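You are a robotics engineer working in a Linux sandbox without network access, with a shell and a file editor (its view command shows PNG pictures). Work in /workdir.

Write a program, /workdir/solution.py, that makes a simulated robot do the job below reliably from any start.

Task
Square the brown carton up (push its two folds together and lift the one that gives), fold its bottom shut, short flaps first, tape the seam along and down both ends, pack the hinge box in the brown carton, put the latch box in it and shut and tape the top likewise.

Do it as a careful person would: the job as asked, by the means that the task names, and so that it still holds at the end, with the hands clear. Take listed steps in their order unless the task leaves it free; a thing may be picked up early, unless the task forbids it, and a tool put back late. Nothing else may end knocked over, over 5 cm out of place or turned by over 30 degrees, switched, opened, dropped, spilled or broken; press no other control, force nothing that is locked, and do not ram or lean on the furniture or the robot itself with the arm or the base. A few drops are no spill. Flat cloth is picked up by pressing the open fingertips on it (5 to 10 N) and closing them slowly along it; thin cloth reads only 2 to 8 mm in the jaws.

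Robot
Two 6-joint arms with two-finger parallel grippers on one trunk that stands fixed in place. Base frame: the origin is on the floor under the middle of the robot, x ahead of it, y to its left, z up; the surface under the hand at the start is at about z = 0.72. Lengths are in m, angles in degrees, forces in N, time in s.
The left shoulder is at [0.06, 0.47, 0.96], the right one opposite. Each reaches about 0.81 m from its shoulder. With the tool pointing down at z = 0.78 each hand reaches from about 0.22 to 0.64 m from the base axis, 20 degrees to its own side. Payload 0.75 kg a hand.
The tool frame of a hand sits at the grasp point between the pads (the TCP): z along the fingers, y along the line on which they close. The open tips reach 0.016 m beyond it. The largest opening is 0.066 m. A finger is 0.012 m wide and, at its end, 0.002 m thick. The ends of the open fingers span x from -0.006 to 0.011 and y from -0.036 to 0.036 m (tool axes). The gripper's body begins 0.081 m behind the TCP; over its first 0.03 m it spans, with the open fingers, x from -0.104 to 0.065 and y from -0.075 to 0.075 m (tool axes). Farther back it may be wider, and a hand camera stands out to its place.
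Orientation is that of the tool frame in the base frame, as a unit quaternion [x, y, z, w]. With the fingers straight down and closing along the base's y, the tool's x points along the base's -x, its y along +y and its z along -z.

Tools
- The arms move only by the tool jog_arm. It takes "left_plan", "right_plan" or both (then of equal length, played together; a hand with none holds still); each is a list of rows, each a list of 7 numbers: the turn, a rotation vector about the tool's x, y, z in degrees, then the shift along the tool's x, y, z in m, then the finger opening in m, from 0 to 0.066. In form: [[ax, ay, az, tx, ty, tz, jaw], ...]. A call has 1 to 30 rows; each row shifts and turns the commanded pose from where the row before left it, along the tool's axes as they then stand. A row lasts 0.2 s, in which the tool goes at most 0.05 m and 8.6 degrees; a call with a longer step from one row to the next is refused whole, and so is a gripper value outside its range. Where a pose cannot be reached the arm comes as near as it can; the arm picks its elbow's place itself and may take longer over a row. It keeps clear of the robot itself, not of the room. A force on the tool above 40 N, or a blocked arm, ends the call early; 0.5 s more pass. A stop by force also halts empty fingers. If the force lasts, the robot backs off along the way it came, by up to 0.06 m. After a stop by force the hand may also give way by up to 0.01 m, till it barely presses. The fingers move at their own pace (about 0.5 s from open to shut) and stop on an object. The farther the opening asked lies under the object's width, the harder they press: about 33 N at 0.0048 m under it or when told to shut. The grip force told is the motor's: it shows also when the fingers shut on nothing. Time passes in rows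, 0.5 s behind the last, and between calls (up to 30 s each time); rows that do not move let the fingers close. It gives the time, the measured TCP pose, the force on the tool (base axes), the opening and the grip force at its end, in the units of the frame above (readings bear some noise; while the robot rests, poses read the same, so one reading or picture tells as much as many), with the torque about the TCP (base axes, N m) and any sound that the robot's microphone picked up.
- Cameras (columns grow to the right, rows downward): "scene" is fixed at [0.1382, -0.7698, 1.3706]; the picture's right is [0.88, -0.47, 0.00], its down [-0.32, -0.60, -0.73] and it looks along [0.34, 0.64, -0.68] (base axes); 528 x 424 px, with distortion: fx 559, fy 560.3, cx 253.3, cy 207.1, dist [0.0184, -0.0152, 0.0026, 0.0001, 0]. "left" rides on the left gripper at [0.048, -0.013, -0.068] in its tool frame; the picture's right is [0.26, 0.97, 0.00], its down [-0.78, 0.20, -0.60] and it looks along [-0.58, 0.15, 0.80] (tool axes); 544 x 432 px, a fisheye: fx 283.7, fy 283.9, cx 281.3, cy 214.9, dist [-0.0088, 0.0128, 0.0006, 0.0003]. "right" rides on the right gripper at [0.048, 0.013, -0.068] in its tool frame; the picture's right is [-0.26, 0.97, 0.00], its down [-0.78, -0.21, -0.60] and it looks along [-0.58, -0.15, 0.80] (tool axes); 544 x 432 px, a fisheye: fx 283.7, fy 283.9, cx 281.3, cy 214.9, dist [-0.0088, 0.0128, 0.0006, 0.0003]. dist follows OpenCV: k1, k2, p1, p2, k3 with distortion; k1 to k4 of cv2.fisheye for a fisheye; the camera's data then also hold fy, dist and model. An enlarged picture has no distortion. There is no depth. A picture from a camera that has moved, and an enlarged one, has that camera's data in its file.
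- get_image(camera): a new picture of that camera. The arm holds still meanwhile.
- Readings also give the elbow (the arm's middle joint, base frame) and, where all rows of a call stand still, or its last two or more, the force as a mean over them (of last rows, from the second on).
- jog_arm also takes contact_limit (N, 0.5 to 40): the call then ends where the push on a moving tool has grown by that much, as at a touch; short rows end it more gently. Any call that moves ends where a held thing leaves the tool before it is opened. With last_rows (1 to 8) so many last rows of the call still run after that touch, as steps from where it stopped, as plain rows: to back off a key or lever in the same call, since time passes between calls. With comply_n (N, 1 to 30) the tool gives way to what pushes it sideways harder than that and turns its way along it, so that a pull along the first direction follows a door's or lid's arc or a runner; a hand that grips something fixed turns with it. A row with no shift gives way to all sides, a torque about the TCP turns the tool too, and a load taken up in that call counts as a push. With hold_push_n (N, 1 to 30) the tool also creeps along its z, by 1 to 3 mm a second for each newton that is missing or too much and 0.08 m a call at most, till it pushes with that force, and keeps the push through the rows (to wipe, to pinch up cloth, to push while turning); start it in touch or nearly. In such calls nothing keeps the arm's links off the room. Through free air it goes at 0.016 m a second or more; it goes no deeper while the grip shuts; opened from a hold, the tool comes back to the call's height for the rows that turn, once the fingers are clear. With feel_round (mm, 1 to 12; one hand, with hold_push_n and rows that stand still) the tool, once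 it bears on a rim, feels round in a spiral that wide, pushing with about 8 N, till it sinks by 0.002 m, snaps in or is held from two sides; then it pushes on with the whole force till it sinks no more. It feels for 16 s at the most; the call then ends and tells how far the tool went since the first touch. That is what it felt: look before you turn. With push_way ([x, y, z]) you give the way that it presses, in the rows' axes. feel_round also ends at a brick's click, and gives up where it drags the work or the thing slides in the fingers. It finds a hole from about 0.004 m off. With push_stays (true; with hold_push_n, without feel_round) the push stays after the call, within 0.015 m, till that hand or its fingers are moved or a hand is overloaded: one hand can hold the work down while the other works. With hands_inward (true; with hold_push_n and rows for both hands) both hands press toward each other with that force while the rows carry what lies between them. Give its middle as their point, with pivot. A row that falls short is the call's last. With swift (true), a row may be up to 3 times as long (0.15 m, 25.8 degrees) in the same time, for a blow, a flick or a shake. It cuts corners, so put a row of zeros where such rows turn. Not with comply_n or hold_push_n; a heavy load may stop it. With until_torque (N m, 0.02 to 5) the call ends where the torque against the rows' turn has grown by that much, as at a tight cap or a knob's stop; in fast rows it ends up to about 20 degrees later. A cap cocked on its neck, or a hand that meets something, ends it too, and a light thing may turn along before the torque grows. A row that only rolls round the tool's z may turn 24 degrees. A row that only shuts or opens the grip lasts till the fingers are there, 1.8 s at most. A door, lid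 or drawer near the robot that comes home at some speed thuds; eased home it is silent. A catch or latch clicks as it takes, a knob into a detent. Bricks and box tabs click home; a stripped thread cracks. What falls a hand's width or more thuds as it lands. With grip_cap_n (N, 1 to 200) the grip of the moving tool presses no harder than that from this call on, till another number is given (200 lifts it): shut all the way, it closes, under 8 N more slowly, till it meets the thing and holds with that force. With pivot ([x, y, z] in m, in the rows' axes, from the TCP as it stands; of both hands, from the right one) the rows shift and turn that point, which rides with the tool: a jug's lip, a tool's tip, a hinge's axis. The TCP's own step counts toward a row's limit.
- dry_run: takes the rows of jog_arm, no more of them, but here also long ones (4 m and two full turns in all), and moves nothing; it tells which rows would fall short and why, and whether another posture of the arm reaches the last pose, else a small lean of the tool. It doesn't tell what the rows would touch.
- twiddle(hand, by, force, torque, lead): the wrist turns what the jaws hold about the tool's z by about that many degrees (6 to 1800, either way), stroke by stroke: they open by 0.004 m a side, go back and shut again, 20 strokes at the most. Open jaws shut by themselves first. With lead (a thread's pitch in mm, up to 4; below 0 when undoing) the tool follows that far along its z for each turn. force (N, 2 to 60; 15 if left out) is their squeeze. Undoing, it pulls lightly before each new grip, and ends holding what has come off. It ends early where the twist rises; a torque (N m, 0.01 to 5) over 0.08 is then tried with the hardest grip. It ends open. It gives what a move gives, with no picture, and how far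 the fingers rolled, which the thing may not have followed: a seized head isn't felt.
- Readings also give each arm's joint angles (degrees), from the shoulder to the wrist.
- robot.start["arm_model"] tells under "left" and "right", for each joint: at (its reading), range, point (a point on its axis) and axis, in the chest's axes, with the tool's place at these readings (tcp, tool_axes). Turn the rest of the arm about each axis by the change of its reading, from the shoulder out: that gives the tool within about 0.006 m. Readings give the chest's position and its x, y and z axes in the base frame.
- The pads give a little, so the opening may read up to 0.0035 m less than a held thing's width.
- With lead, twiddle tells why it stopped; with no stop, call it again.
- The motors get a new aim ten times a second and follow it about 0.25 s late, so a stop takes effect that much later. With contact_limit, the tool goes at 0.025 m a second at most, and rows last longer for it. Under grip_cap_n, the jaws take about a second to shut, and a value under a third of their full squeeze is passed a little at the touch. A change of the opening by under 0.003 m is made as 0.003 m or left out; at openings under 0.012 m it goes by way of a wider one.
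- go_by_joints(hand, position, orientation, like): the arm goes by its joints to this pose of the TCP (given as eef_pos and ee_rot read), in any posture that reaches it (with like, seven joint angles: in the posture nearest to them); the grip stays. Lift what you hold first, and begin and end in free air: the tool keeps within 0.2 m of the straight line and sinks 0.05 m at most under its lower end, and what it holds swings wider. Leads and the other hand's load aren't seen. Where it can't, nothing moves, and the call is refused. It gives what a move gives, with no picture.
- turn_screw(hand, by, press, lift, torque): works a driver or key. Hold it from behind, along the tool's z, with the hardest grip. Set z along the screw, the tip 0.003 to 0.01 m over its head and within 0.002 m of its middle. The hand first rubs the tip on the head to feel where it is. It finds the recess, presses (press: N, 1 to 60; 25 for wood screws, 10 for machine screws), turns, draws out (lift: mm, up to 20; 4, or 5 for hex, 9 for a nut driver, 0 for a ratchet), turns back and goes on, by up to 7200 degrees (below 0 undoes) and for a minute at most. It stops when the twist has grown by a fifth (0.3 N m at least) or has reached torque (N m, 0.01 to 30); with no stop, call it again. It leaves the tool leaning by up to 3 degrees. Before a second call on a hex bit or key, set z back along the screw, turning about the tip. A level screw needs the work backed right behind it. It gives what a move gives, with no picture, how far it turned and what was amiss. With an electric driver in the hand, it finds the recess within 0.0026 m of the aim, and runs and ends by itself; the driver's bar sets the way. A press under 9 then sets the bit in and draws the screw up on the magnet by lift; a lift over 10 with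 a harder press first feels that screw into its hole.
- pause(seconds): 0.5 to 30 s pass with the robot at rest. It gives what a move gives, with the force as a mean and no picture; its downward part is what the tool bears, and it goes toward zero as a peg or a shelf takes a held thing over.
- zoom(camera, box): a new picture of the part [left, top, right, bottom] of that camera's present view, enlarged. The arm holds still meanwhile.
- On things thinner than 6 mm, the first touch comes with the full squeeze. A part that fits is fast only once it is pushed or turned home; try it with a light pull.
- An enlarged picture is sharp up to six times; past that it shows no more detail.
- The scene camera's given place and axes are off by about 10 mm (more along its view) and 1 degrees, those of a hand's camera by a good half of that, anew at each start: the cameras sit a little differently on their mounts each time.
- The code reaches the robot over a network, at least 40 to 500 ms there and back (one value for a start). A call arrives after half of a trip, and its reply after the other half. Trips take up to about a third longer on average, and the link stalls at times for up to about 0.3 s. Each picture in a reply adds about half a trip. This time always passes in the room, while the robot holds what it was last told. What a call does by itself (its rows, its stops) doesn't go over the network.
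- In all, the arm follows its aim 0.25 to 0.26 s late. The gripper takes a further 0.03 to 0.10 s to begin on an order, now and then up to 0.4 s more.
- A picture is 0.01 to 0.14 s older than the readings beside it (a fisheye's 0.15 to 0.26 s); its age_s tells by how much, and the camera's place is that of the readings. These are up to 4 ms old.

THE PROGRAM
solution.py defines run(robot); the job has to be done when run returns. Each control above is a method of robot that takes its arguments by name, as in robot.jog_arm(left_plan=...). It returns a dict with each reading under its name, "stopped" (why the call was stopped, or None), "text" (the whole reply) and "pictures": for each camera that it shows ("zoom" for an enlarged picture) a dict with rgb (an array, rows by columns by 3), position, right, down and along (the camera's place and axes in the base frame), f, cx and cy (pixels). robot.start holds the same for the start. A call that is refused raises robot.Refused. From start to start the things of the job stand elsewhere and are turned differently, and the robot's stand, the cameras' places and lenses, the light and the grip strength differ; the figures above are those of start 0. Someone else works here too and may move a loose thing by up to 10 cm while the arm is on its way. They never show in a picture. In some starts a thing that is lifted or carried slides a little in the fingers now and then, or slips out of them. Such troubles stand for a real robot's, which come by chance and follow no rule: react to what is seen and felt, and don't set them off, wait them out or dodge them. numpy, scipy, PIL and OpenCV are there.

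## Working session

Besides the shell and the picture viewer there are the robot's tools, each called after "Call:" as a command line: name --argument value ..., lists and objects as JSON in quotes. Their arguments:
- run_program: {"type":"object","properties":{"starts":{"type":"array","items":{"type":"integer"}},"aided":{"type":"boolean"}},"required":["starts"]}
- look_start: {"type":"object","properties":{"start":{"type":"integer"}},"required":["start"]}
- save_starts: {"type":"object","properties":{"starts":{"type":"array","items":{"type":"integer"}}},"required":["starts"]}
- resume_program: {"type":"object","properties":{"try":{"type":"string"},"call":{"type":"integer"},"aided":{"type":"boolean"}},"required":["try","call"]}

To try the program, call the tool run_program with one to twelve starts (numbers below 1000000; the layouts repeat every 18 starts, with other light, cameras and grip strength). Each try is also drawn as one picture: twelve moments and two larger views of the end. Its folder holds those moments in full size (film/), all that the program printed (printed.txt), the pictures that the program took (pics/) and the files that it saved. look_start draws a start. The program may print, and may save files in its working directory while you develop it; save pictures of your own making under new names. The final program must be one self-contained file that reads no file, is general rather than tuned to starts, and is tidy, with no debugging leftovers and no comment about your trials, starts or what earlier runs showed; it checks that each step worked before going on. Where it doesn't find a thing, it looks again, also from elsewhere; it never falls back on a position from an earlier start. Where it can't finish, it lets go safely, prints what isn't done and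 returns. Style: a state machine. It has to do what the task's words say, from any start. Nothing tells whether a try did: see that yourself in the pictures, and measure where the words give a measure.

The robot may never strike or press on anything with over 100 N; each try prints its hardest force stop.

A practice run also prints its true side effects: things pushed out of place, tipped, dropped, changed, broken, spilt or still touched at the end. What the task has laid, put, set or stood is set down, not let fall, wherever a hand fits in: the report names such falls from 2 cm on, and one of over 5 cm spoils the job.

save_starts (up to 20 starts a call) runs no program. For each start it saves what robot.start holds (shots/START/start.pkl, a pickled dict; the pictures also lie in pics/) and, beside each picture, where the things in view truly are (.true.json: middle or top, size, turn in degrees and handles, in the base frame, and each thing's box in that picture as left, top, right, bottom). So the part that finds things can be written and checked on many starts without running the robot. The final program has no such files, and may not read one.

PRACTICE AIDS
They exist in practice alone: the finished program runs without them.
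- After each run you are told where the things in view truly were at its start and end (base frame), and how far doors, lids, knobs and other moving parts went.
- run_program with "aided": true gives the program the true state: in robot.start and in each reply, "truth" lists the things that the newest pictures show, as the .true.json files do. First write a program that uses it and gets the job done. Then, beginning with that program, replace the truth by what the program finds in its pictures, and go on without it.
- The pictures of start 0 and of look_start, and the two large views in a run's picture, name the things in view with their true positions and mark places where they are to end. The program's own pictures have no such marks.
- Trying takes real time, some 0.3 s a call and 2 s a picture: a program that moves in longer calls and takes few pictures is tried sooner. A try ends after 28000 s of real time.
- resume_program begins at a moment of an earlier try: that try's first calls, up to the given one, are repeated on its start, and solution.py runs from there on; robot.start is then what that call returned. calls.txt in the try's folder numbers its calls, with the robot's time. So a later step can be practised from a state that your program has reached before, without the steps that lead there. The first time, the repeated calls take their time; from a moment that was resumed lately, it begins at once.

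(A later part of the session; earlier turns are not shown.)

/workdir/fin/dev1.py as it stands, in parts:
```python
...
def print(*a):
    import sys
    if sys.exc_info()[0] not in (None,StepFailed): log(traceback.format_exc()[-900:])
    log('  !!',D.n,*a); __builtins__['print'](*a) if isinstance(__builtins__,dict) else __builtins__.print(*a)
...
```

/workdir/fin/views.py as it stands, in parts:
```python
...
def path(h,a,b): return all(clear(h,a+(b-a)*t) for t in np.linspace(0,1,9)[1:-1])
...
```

View /tmp/c3.png

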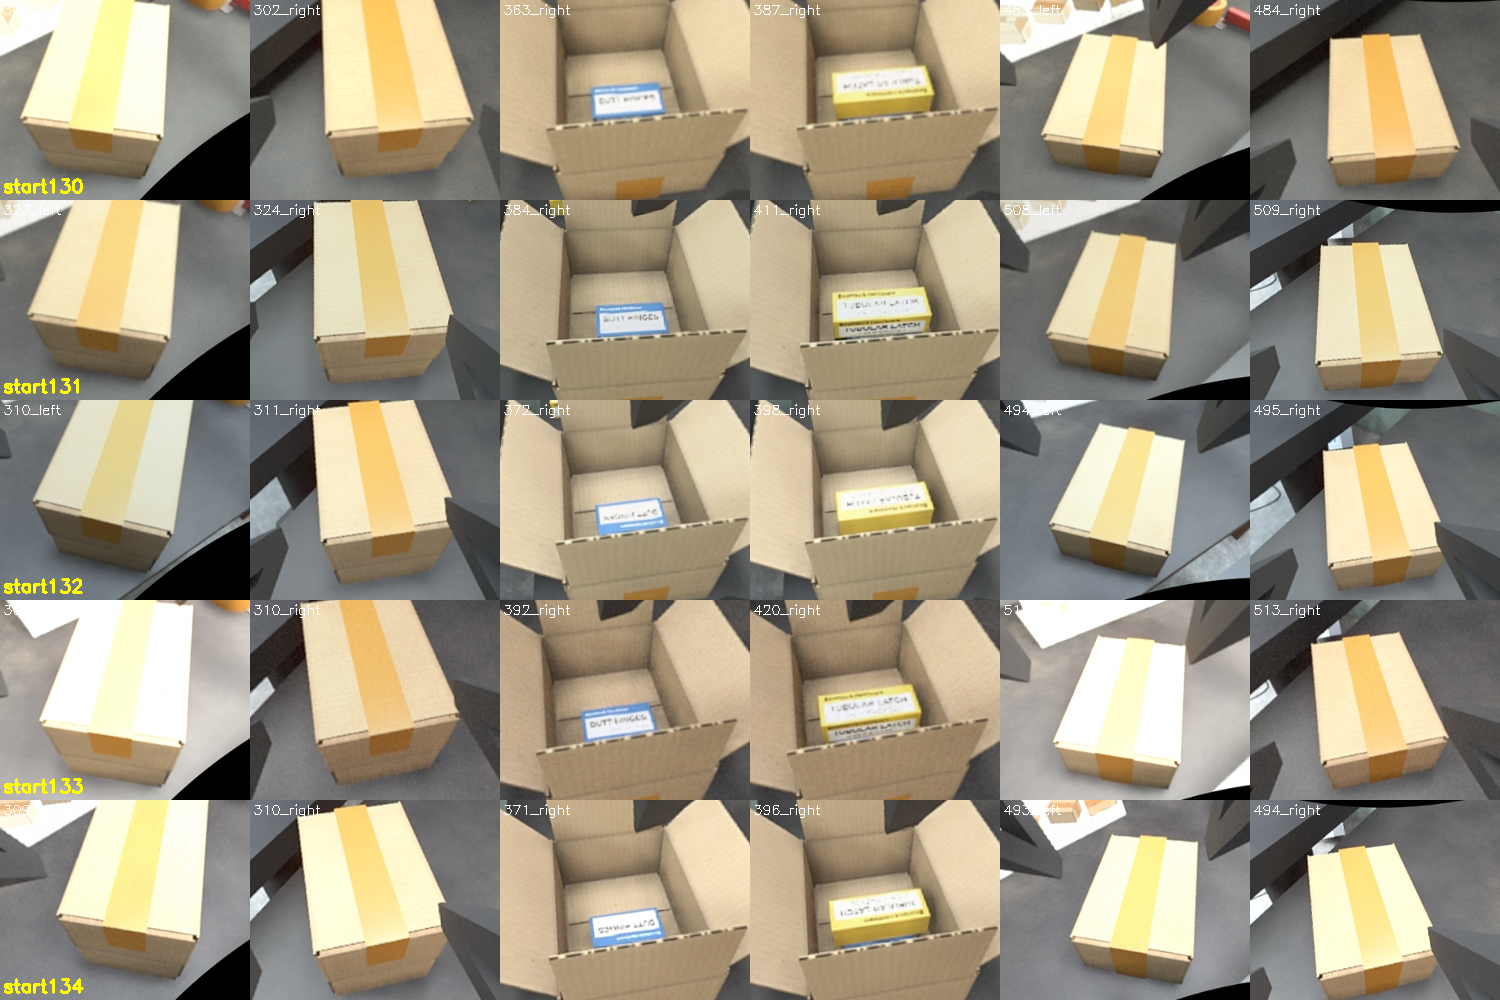

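View /tmp/c4.png

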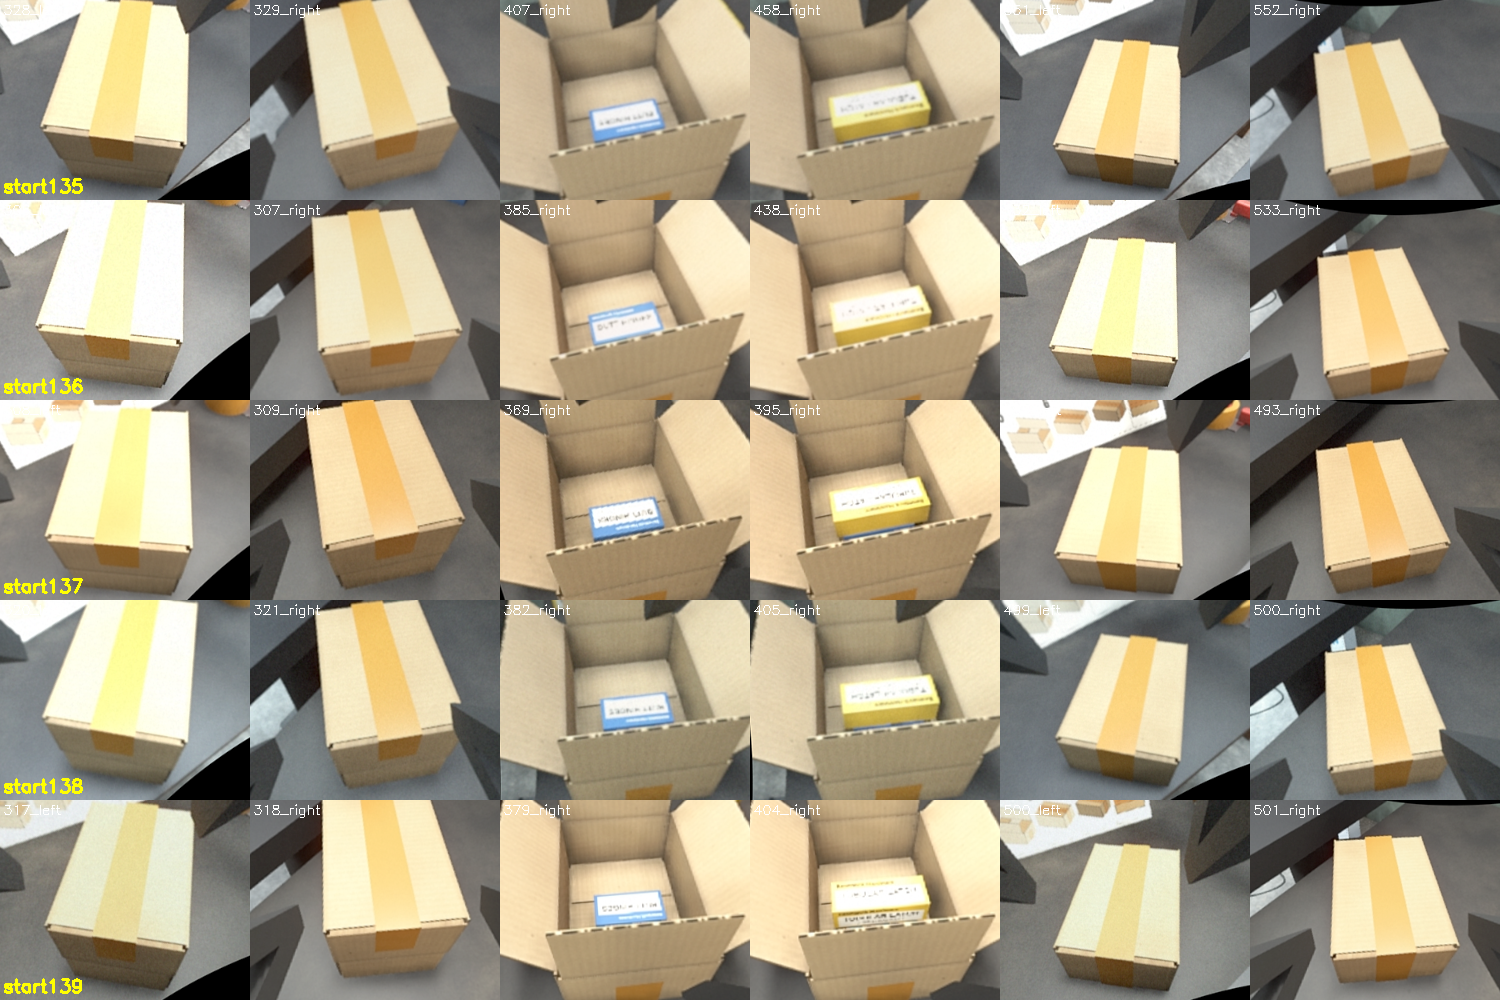

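View /workdir/runs/103_start135/film.png

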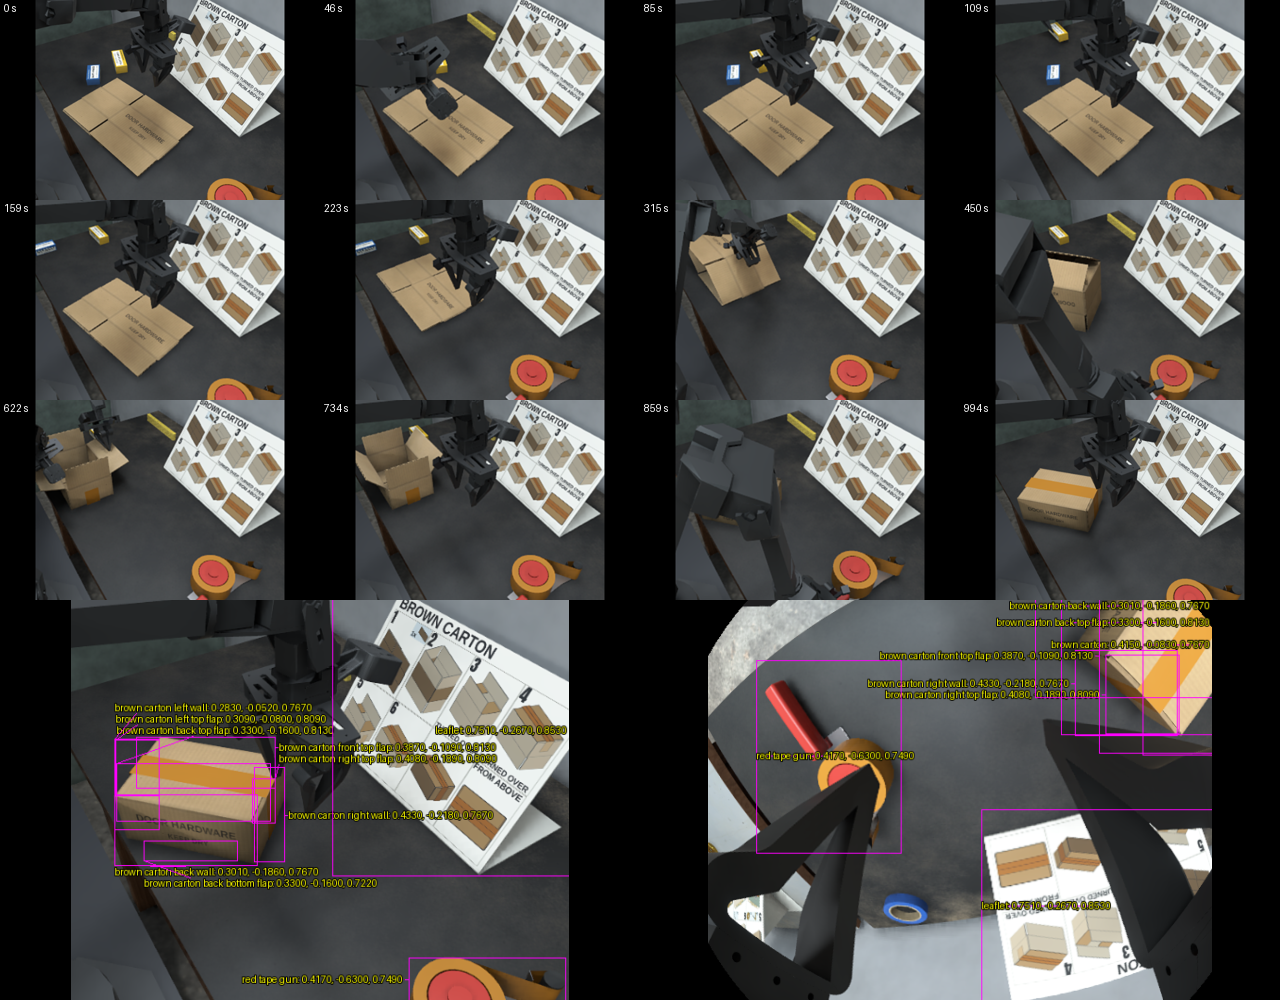

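```bash
cd /workdir; for s in 133 135 136; do echo "== $s"; grep -n -i -E "left the tool|thud|sound" runs/103_start$s/calls.txt | cut -c1-260; done; echo; head -c 600 runs/103_start135/calls.txt; echo; for d in runs/102_* runs/103_*; do echo "$d $(cat $d/printed.txt | wc -l)"; done; cat runs/102_start129/printed.txt; grep -n -i -E "start [0-9]|trial|debug|earlier run|truth|open\(|imwrite|pickle|np\.load|np\.save|TODO" solution.py; grep -n "print(" solution.py; grep -n "^import\|^from" solution.py
```

```text
== 133
== 135
== 136

1 2.6 s jog_arm
2 5.5 s jog_arm
3 5.6 s get_image
4 8.8 s jog_arm
5 8.9 s get_image
6 12.9 s jog_arm
7 12.9 s get_image
8 16.9 s jog_arm
9 17.0 s get_image
10 23.6 s jog_arm
11 24.6 s jog_arm
12 24.6 s get_image
13 30.0 s jog_arm
14 34.0 s jog_arm
15 34.0 s get_image
16 38.0 s jog_arm
17 38.1 s get_image
18 42.7 s jog_arm
19 42.8 s get_image
20 46.2 s jog_arm
21 46.2 s get_image
22 49.6 s jog_arm
23 49.7 s get_image
24 51.8 s jog_arm
25 58.7 s jog_arm
26 58.8 s get_image
27 60.6 s jog_arm
28 60.7 s get_image
29 63.9 s jog_arm
30 64.0 s get_image
31 68.7 s jog_arm
32 68.7 s get_image
33 71.8 s 
runs/102_start1001 0
runs/102_start1002 0
runs/102_start1006 0
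runs/102_start1019 0
runs/102_start1040 0
runs/102_start1046 0
runs/102_start1050 0
runs/102_start129 3
runs/103_start130 0
runs/103_start131 0
runs/103_start132 0
runs/103_start133 1
runs/103_start134 0
runs/103_start135 2
runs/103_start136 1
runs/103_start137 0
runs/103_start138 0
runs/103_start139 0
While making room: the arm was stopped: stopped in row 8 (left hand): the held thing left the tool; the commanded pose is now the measured one.
While packing the boxes: the arm was stopped: stopped in row 8 (left hand): the held thing left the tool; the commanded pose is now the measured one.
While taping the seam: the arm was stopped: stopped in row 4 (right hand): the held thing left the tool; the commanded pose is now the measured one.
699:        def misses(trial):
700:            blocks = shape(trial)
724:        trial = np.array(values, float)
725:        trial[2] += by
726:        scores = np.mean([contrast(view, shape(trial), colour, margin, shifts) for view in views], 0)
727:        trial[:2] += shifts[scores.argmax(), :2]
729:            best = (scores.max(), trial)
945:        def misses(trial):
947:            for (views, matches), place in zip(rounds, trial[35:].reshape(-1, 3)):
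948:                self.correct(views, trial)
950:                result += [found.misses(view, blocks) + trial[34] for view, found in zip(views, matches)]
1910:        print(f'Not done: {self.state.value} (at work on the {self.end}) and the steps after it.')
1918:            print(f'While {what}: {failure}.')
5:import itertools
6:import math
7:from collections import Counter
8:from dataclasses import dataclass, field, replace
9:from enum import Enum
11:import cv2
12:import numpy as np
13:from scipy.ndimage import map_coordinates
14:from scipy.spatial.transform import Rotation
```

```bash
cd /workdir; n=$(grep -n "^class Job" solution.py | cut -d: -f1); sed -n "1,40p" solution.py; echo ...; sed -n "${n},\$p" solution.py | head -c 27000
```

```text
"""Sets up a flat carton, shuts and tapes its bottom, packs two boxes in it, and shuts and tapes its top.

Lengths are in metres, angles in degrees and forces in newtons. A pose is a 4 x 4 matrix in the base frame.
"""
import itertools
import math
from collections import Counter
from dataclasses import dataclass, field, replace
from enum import Enum

import cv2
import numpy as np
from scipy.ndimage import map_coordinates
from scipy.spatial.transform import Rotation


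class StepFailed(Exception):
    """A step did not do what it should; it may be tried again."""


# ---------------------------------------------------------------- geometry

TABLE = 0.72
UP = np.array([0.0, 0.0, 1.0])


def unit(v):
    v = np.asarray(v, float)
    return v / np.maximum(np.linalg.norm(v, axis=-1, keepdims=True), 1e-12)


def sin(angle):
    return math.sin(math.radians(angle))


def cos(angle):
    return math.cos(math.radians(angle))


def wrap(angle, period=360.0):
...
class Job:
    def __init__(self, robot):
        self.arms = Arms(robot)
        self.calibration = Calibration({hand: self.arms[hand].mount for hand in SIDE})
        self.state, self.end = State.CALIBRATE, 'bottom'
        self.visits = Counter()
        self.carton, self.guesses, self.views = None, [], []
        self.spots, self.gun_home = {}, None
        self.packed, self.lifted = [], None

    # ------------------------------------------------------------ looking

    def rest(self, *hands):
        self.arms.swing({hand: [REST] for hand in hands or SIDE})

    def view(self, hand, target, way=(0.15, 0, -1), distance=0.36):
        q = viewpoint(hand, self.arms[hand].mount, target, way, distance)
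        self.arms.swing({hand: [q]}, jaw={hand: OPEN}, hold=2)
        return self.arms.picture(hand)

    def find(self, thing):
        """Looks for a thing where it should be, then farther and farther off. A doubtful find gets a second look."""
        def look_at(spot):
            return locate(thing, self.view(thing.hand, (*spot, TABLE + 0.02)))

        first = self.spots.get(thing, LOOKOUTS[thing.hand][0])
        for spot in sorted({first, *LOOKOUTS[thing.hand]}, key=lambda spot: math.dist(spot, first)):
            found = look_at(spot)
            if found and (found.tipped or math.dist(found.place[:2], spot) > 0.18):
                found = look_at(found.place[:2]) or found
            if found:
                self.spots[thing] = found.place[:2]
                return found
        raise StepFailed(f'the {thing.name} is not to be seen')

    def note_flat(self, place):
        self.carton, self.guesses = Carton(tuple(place), ON_SIDE, FLAT), []

    def tour(self, poses):
        """Looks at the flat carton from all sides, and so learns the errors of the arms."""
        self.rest()
        views = []
        for hand in SIDE:
            for q in poses[hand]:
                self.arms.swing({hand: [np.array(q, float)]}, jaw={hand: OPEN}, hold=2)
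                views.append(self.arms.picture(hand))
            self.rest(hand)
        self.note_flat(self.calibration.add(views))
        for hand in SIDE:
            self.arms[hand].set_errors(*self.calibration.errors(hand, self.calibration.values))

    def find_flat(self):
        for way in ((0.3, 0.5, -1), (0.5, 0.1, -1), (0, 0.7, -1)):
            place = locate_flat(self.view('right', (*self.carton.place[:2], TABLE), way, 0.4), self.carton.place)
            if place is not None:
                self.note_flat(place)
                return self.carton.place
        raise StepFailed('the flat carton is not to be seen')

    def view_ends(self, carton, sideways):
        """Each hand looks at the carton from above its own end."""
        def lookout(side):
            hand, way = HAND_AT[side], rz(carton.place[2]) @ [-0.6 * side, sideways, -0.8]
            return [viewpoint(hand, self.arms[hand].mount, (*carton.place[:2], TABLE + carton.height), way, 0.38)]

        self.arms.swing(each(lookout), jaw=BOTH_OPEN, hold=2)
        self.views = [self.arms.picture(hand) for hand in SIDE]

    def look(self):
        """Finds out how the carton stands, unless that is known. Returns the frame of its mouth."""
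        aims, slants = list(self.guesses), [-0.1, -0.1, 0.2, -0.35]
        while self.guesses:
            if not slants:
                raise StepFailed('the carton is not to be seen as it should stand')
            aim = aims.pop(0) if aims else self.guesses[0]
            self.view_ends(aim, slants.pop(0))
            found = locate_carton(self.views, self.guesses)
            if found and near(found.place, aim.place, 0.05, 25):
                self.carton, self.guesses = found, []
            elif found:
                self.guesses.insert(0, found)
                aims.insert(0, found)
        return self.carton.mouth

    def expect(self, **changes):
        """Notes what the next action should make of the carton."""
        self.guesses = [replace(self.carton, **changes), self.carton]

    # ------------------------------------------------------------ bringing things to their places

    def bring_to(self, place, distance=0.025, angle=10):
        """Returns the frame of the carton's mouth, once the carton stands at that place."""
        for _ in range(3):
            mouth = self.look()
            if near(self.carton.place, place, distance, angle):
                return mouth
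            self.expect(place=place)
            shove(self.arms, mouth, place)
        raise StepFailed('the carton does not come to its place')

    def park(self, box):
        """Sets a box down out of the carton's way. One that cannot be gripped is first drawn nearer."""
        others = [self.spots[other] for other in BOXES if other != box and other not in self.packed]
        free = [place for place in BOX_PLACES if all(math.dist(place[:2], other) > 0.125 for other in others)]
        try:
            grip, bed, put = carrying(box, [on_table(place) for place in free])
        except StepFailed:
            self.rest()
            nudge_box(self.arms, *nudging(box))
            self.rest()
        else:
            park_box(self.arms, box, grip, put)
            self.spots[box] = tuple(bed[:2, 3])

    def take_gun(self, gun, grip):
        load = take(self.arms, gun, grip)
        self.gun_home = self.gun_home or load.thing.place

    def gun_at(self, place, distance, angle):
        """Returns the gun if it lies at that place with its roll up, and takes the next step towards that if not."""
        gun = self.find(GUN)
        if not gun.tipped and near(gun.place, place, distance, angle):
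            return gun
        if gun.tipped and near(gun.place, RIGHTING_PLACE, 0.03, 8):
            self.take_gun(gun, BUTT_GRIP)
            right_gun(self.arms)
        else:
            grip, end = sliding(gun, RIGHTING_PLACE if gun.tipped else place)
            self.take_gun(gun, grip)
            slide_gun(self.arms, end)
            self.spots[GUN] = end.place[:2]
        return None

    # ------------------------------------------------------------ the states

    def calibrate(self):
        self.tour(WIDE_TOUR)
        return State.PARK_BOXES

    def park_boxes(self):
        astray = [box for box in map(self.find, BOXES) if not parked(box)]
        if astray:
            self.park(max(astray, key=lambda box: box.place[1]))
            return State.PARK_BOXES
        self.rest('left')
        return State.FETCH_FLAT

    def fetch_flat(self):
        start = self.find_flat()
        if near(start, FLAT_PLACE, 0.015, 5):
            self.rest()
            return State.READY_GUN
        turn = np.clip(wrap(FLAT_PLACE[2] - start[2]), -40, 40)
        paths, end = dragging(start, (*FLAT_PLACE[:2], start[2] + turn))
        drag_flat(self.arms, start, paths)
        self.note_flat(end)
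        self.rest('left')
        return State.FETCH_FLAT

    def ready_gun(self):
        return State.RECALIBRATE if self.gun_at(GUN_PLACE, 0.02, 8) else State.READY_GUN

    def recalibrate(self):
        if len(self.calibration.rounds) < 2:
            self.tour(CLOSE_TOUR)
        return State.SQUARE

    def square(self):
        self.look()
        carton = self.carton
        if carton.shear > 76:
            return State.STAND_UP
        if carton.shear < 8 and not near(carton.place, FLAT_PLACE, 0.025, 8):
            return State.FETCH_FLAT
        self.guesses = [carton.sheared(shear) for shear in (SQUARE, FLAT, 65, 40, 18)]
        hands = Squaring(self.arms, carton, FOLD_GAPS[(self.visits[self.state, self.end] - 1) % len(FOLD_GAPS)])
        hands.bend(hands.pry() if carton.shear < 8 else hands.join(carton.shear))
        return State.SQUARE

    def stand_up(self):
        self.look()
        if self.carton.height == ON_FLAPS:
            return State.SPREAD
        start = self.carton.place
        self.expect(place=FOLD_PLACE, height=ON_FLAPS)
        turn_over(self.arms, start, FOLD_PLACE, (-90, 0), (-0.017, 0), (-ON_FLAPS, ON_FLAPS))
        return State.STAND_UP

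    def spread(self):
        mouth = self.bring_to(FOLD_PLACE)
        bend, enough = (50, -15) if self.end == 'bottom' else (72, -32)
        if max(self.carton.longs) < enough:
            return State.FOLD_SHORTS if self.end == 'bottom' else State.PACK
        self.expect(longs=(24 - bend, 24 - bend))
        spread_longs(self.arms, mouth, bend)
        return State.SPREAD

    def pack(self):
        mouth = self.bring_to(FOLD_PLACE)
        if len(self.packed) == len(BOXES):
            return State.FOLD_SHORTS
        self.rest('right')
        box = BOXES[len(self.packed)]
        if box == self.lifted and shows_inside(self.view('left', mouth[:3, 3], (0, -0.1, -1), 0.3), mouth, box):
            self.packed.append(box)
            return State.PACK
        box = self.find(box)
        if parked(box):
            self.lifted = box
            self.expect()
            floor = raised(on_table(self.carton.place), CARD)
            pack_box(self.arms, box, floor, sum(other.height for other in self.packed))
            self.packed.append(box)
        else:
            if math.dist(box.place[:2], self.carton.place[:2]) < 0.25:
                self.bring_to(TAPE_PLACE)
            self.park(self.find(box))
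        return State.PACK

    def fold_shorts(self):
        mouth = self.bring_to(FOLD_PLACE)
        if min(self.carton.shorts) > 72:
            return State.FOLD_LONGS
        self.expect(shorts=(86, 86))
        fold_shorts(self.arms, mouth)
        return State.FOLD_SHORTS

    def fold_longs(self):
        mouth = self.bring_to(FOLD_PLACE)
        angles = self.carton.longs
        if min(angles) > 38:
            return State.TAPE
        self.expect(longs=(53, 53))
        fold_longs(self.arms, mouth, angles)
        return State.FOLD_LONGS

    def tape(self):
        mouth = self.bring_to(TAPE_PLACE, 0.015, 5)
        if self.carton.shut and min(tape_tints(self.views, mouth)) > 0.15:
            return State.TURN_OVER if self.end == 'bottom' else State.RETURN_GUN
        if not self.carton.shut and min(self.carton.longs) < 30:
            return State.FOLD_LONGS
        self.rest('right')
        self.expect()
        gun = self.gun_at(GUN_PLACE, 0.03, 12)
        if gun:
            self.take_gun(gun, TAPING_GRIP)
            self.expect(shut=True)
            run_tape(self.arms, mouth)
            put_back(self.arms, 'right', 0.19)
        self.rest('right')
        return State.TAPE

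    def turn_over(self):
        self.look()
        if self.carton.height == ON_BOTTOM:
            self.end = 'top'
            return State.SPREAD
        if self.carton.height == ON_FLAPS:
            self.bring_to(FOLD_PLACE)
        start, tilt = self.carton.place, 0 if self.carton.height == ON_FLAPS else -90
        self.guesses = [Carton(FOLD_PLACE, ON_BOTTOM), self.carton, Carton(FOLD_PLACE, ON_SIDE, shut=True)]
        turn_over(self.arms, start, FOLD_PLACE, (tilt, -180), (0, -0.0145), (-ON_FLAPS, ON_BOTTOM + CARD / 2))
        return State.TURN_OVER

    def return_gun(self):
        self.rest()
        if self.gun_home and not self.gun_at(self.gun_home, 0.015, 8):
            return State.RETURN_GUN
        self.rest()
        return State.FINISHED

    # ------------------------------------------------------------ running

    def recover(self):
        """Ends any push, draws the hands clear and puts back what they hold."""
        arms = self.arms
        arms.pause(1)
        for arm in arms.arm.values():
            arm.contact, arm.load = TIP, None if arm.empty else arm.load
        arms.move(push=NO_PUSH)
        for hand in SIDE:
            draw_clear(arms, hand)
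            if arms[hand].load:
                put_back(arms, hand)
        self.rest()
        if self.carton and not self.guesses:
            self.expect()

    def give_up(self):
        print(f'Not done: {self.state.value} (at work on the {self.end}) and the steps after it.')
        return State.FINISHED if self.state == State.RETURN_GUN else State.RETURN_GUN

    def attempt(self, action, what):
        """Says whether an action went through. Whatever goes wrong, the job must get the chance to let go safely."""
        try:
            self.state = action() or self.state
        except Exception as failure:
            print(f'While {what}: {failure}.')
            return False
        return True

    def step(self):
        self.visits[self.state, self.end] += 1
        tired = self.visits[self.state, self.end] > MOST_VISITS
        if not self.attempt(self.give_up if tired else getattr(self, self.state.name.lower()), self.state.value):
            if not any(self.attempt(self.recover, 'drawing the hands clear') for _ in range(3)):
                self.give_up()
                self.state = State.FINISHED


def run(robot):
    job = Job(robot)
    while job.state != State.FINISHED:
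        job.step()
```

```bash
cd /workdir; grep -n -B14 -A3 "is not where it was" solution.py; python3 - <<'E'
import glob,os,cv2,numpy as np
rows=[]
for run,lo,hi in (('103_start135',391,425),('103_start136',369,403)):
    fs=[f for f in sorted(glob.glob(f'runs/{run}/pics/*left.png')) if lo<=int(os.path.basename(f)[:3])<=hi][:6]
    print(run,[os.path.basename(f) for f in fs])
    ims=[]
    for f in fs:
        im=cv2.resize(cv2.imread(f),(300,238)); cv2.putText(im,run[4:]+' '+os.path.basename(f)[:3],(3,16),0,0.55,(0,255,255),2); ims.append(im)
    ims+= [np.zeros_like(ims[0])]*(6-len(ims))
    rows.append(np.hstack(ims))
cv2.imwrite('/tmp/c5.png',np.vstack(rows))
E
md5sum solution.py
```

```text
764-                fitted, in_view, on_edge = settled(stance, view, narrowed(stance, view, place), 3)
765-                if in_view > 0.85 and on_edge - doubt > best:
766-                    best, found = on_edge - doubt, fitted
767-        if best >= 0.85:
768-            break
769-    return found
770-
771-
772-def locate_again(thing, view, reach):
773-    """The thing seen from close by; it must still lie within that reach of its place."""
774-    _, place = search(thing.shape, thing.place, [view], thing.colour, reach, 12, 0.009)
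775-    fits = [settled(thing, view, start, 5) for start in (thing.place, narrowed(thing, view, place))]
776-    fitted, in_view, on_edge = max(fits, key=lambda fit: fit[2] * math.sqrt(fit[1]))
777-    if in_view < 0.4 or on_edge < 0.6 or not near(fitted.place, thing.place, reach + 0.003, 15):
778:        raise StepFailed(f'the {thing.name} is not where it was')
779-    return fitted
780-
781-
--
805-
806-
807-def locate_flat(view, expected):
808-    """The place of the flat carton, whose heading is roughly known; None if the view does not show it."""
809-    score, place = rough_flat(view)
810-    if score < 0.35:
811-        return None
812-    place[2] = expected[2] + wrap(place[2] - expected[2], 180)
813-    return refine(flat_faces, place, [0.02, 0.02, 10], [view], 'bright', (8, 5, 3))
814-
815-
816-def check_flat(view, place):
817-    on_edge, in_view = np.max([agreement(view, flat_faces(place), colour, 9) for colour in CARD_COLOURS], 0)
818-    if on_edge <= 0.5 * in_view:
819:        raise StepFailed('the flat carton is not where it was')
820-
821-
822-def sharpness(view, edges, blocks):
103_start135 ['393_left.png', '395_left.png', '398_left.png', '406_left.png', '410_left.png', '412_left.png']
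103_start136 ['371_left.png', '373_left.png', '376_left.png', '384_left.png', '388_left.png', '390_left.png']
cfb4a24dc71f49486a0ab6fd240757dd  solution.py
```

View /tmp/c5.png

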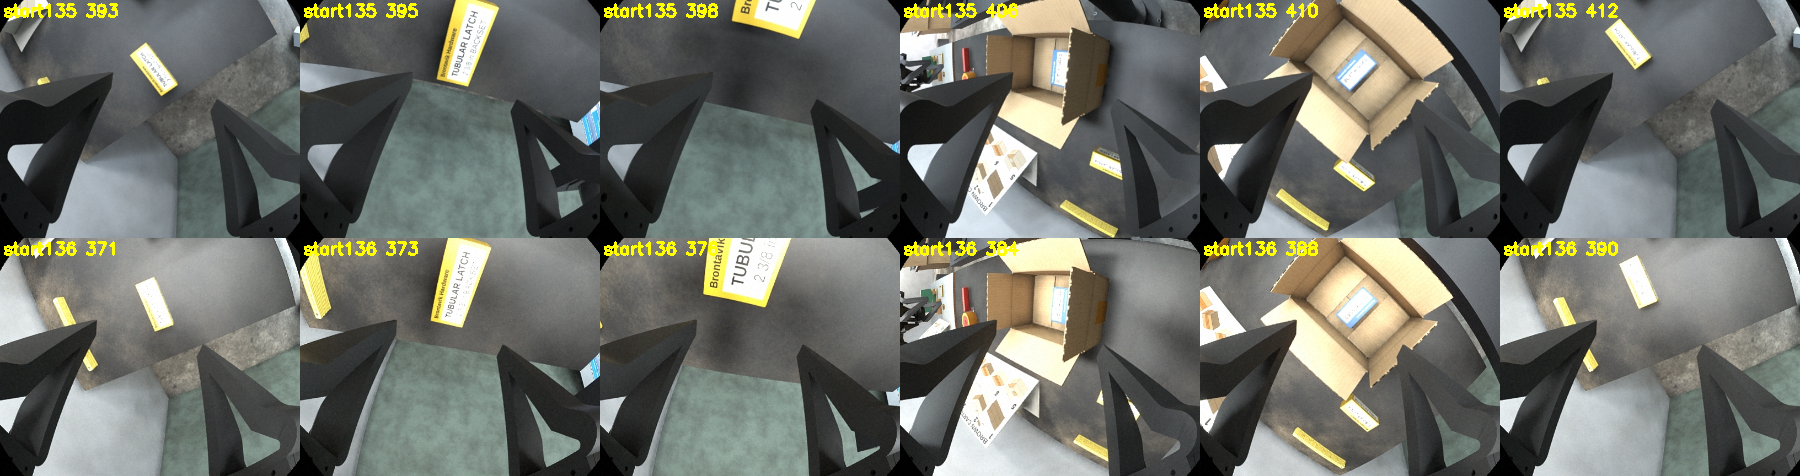

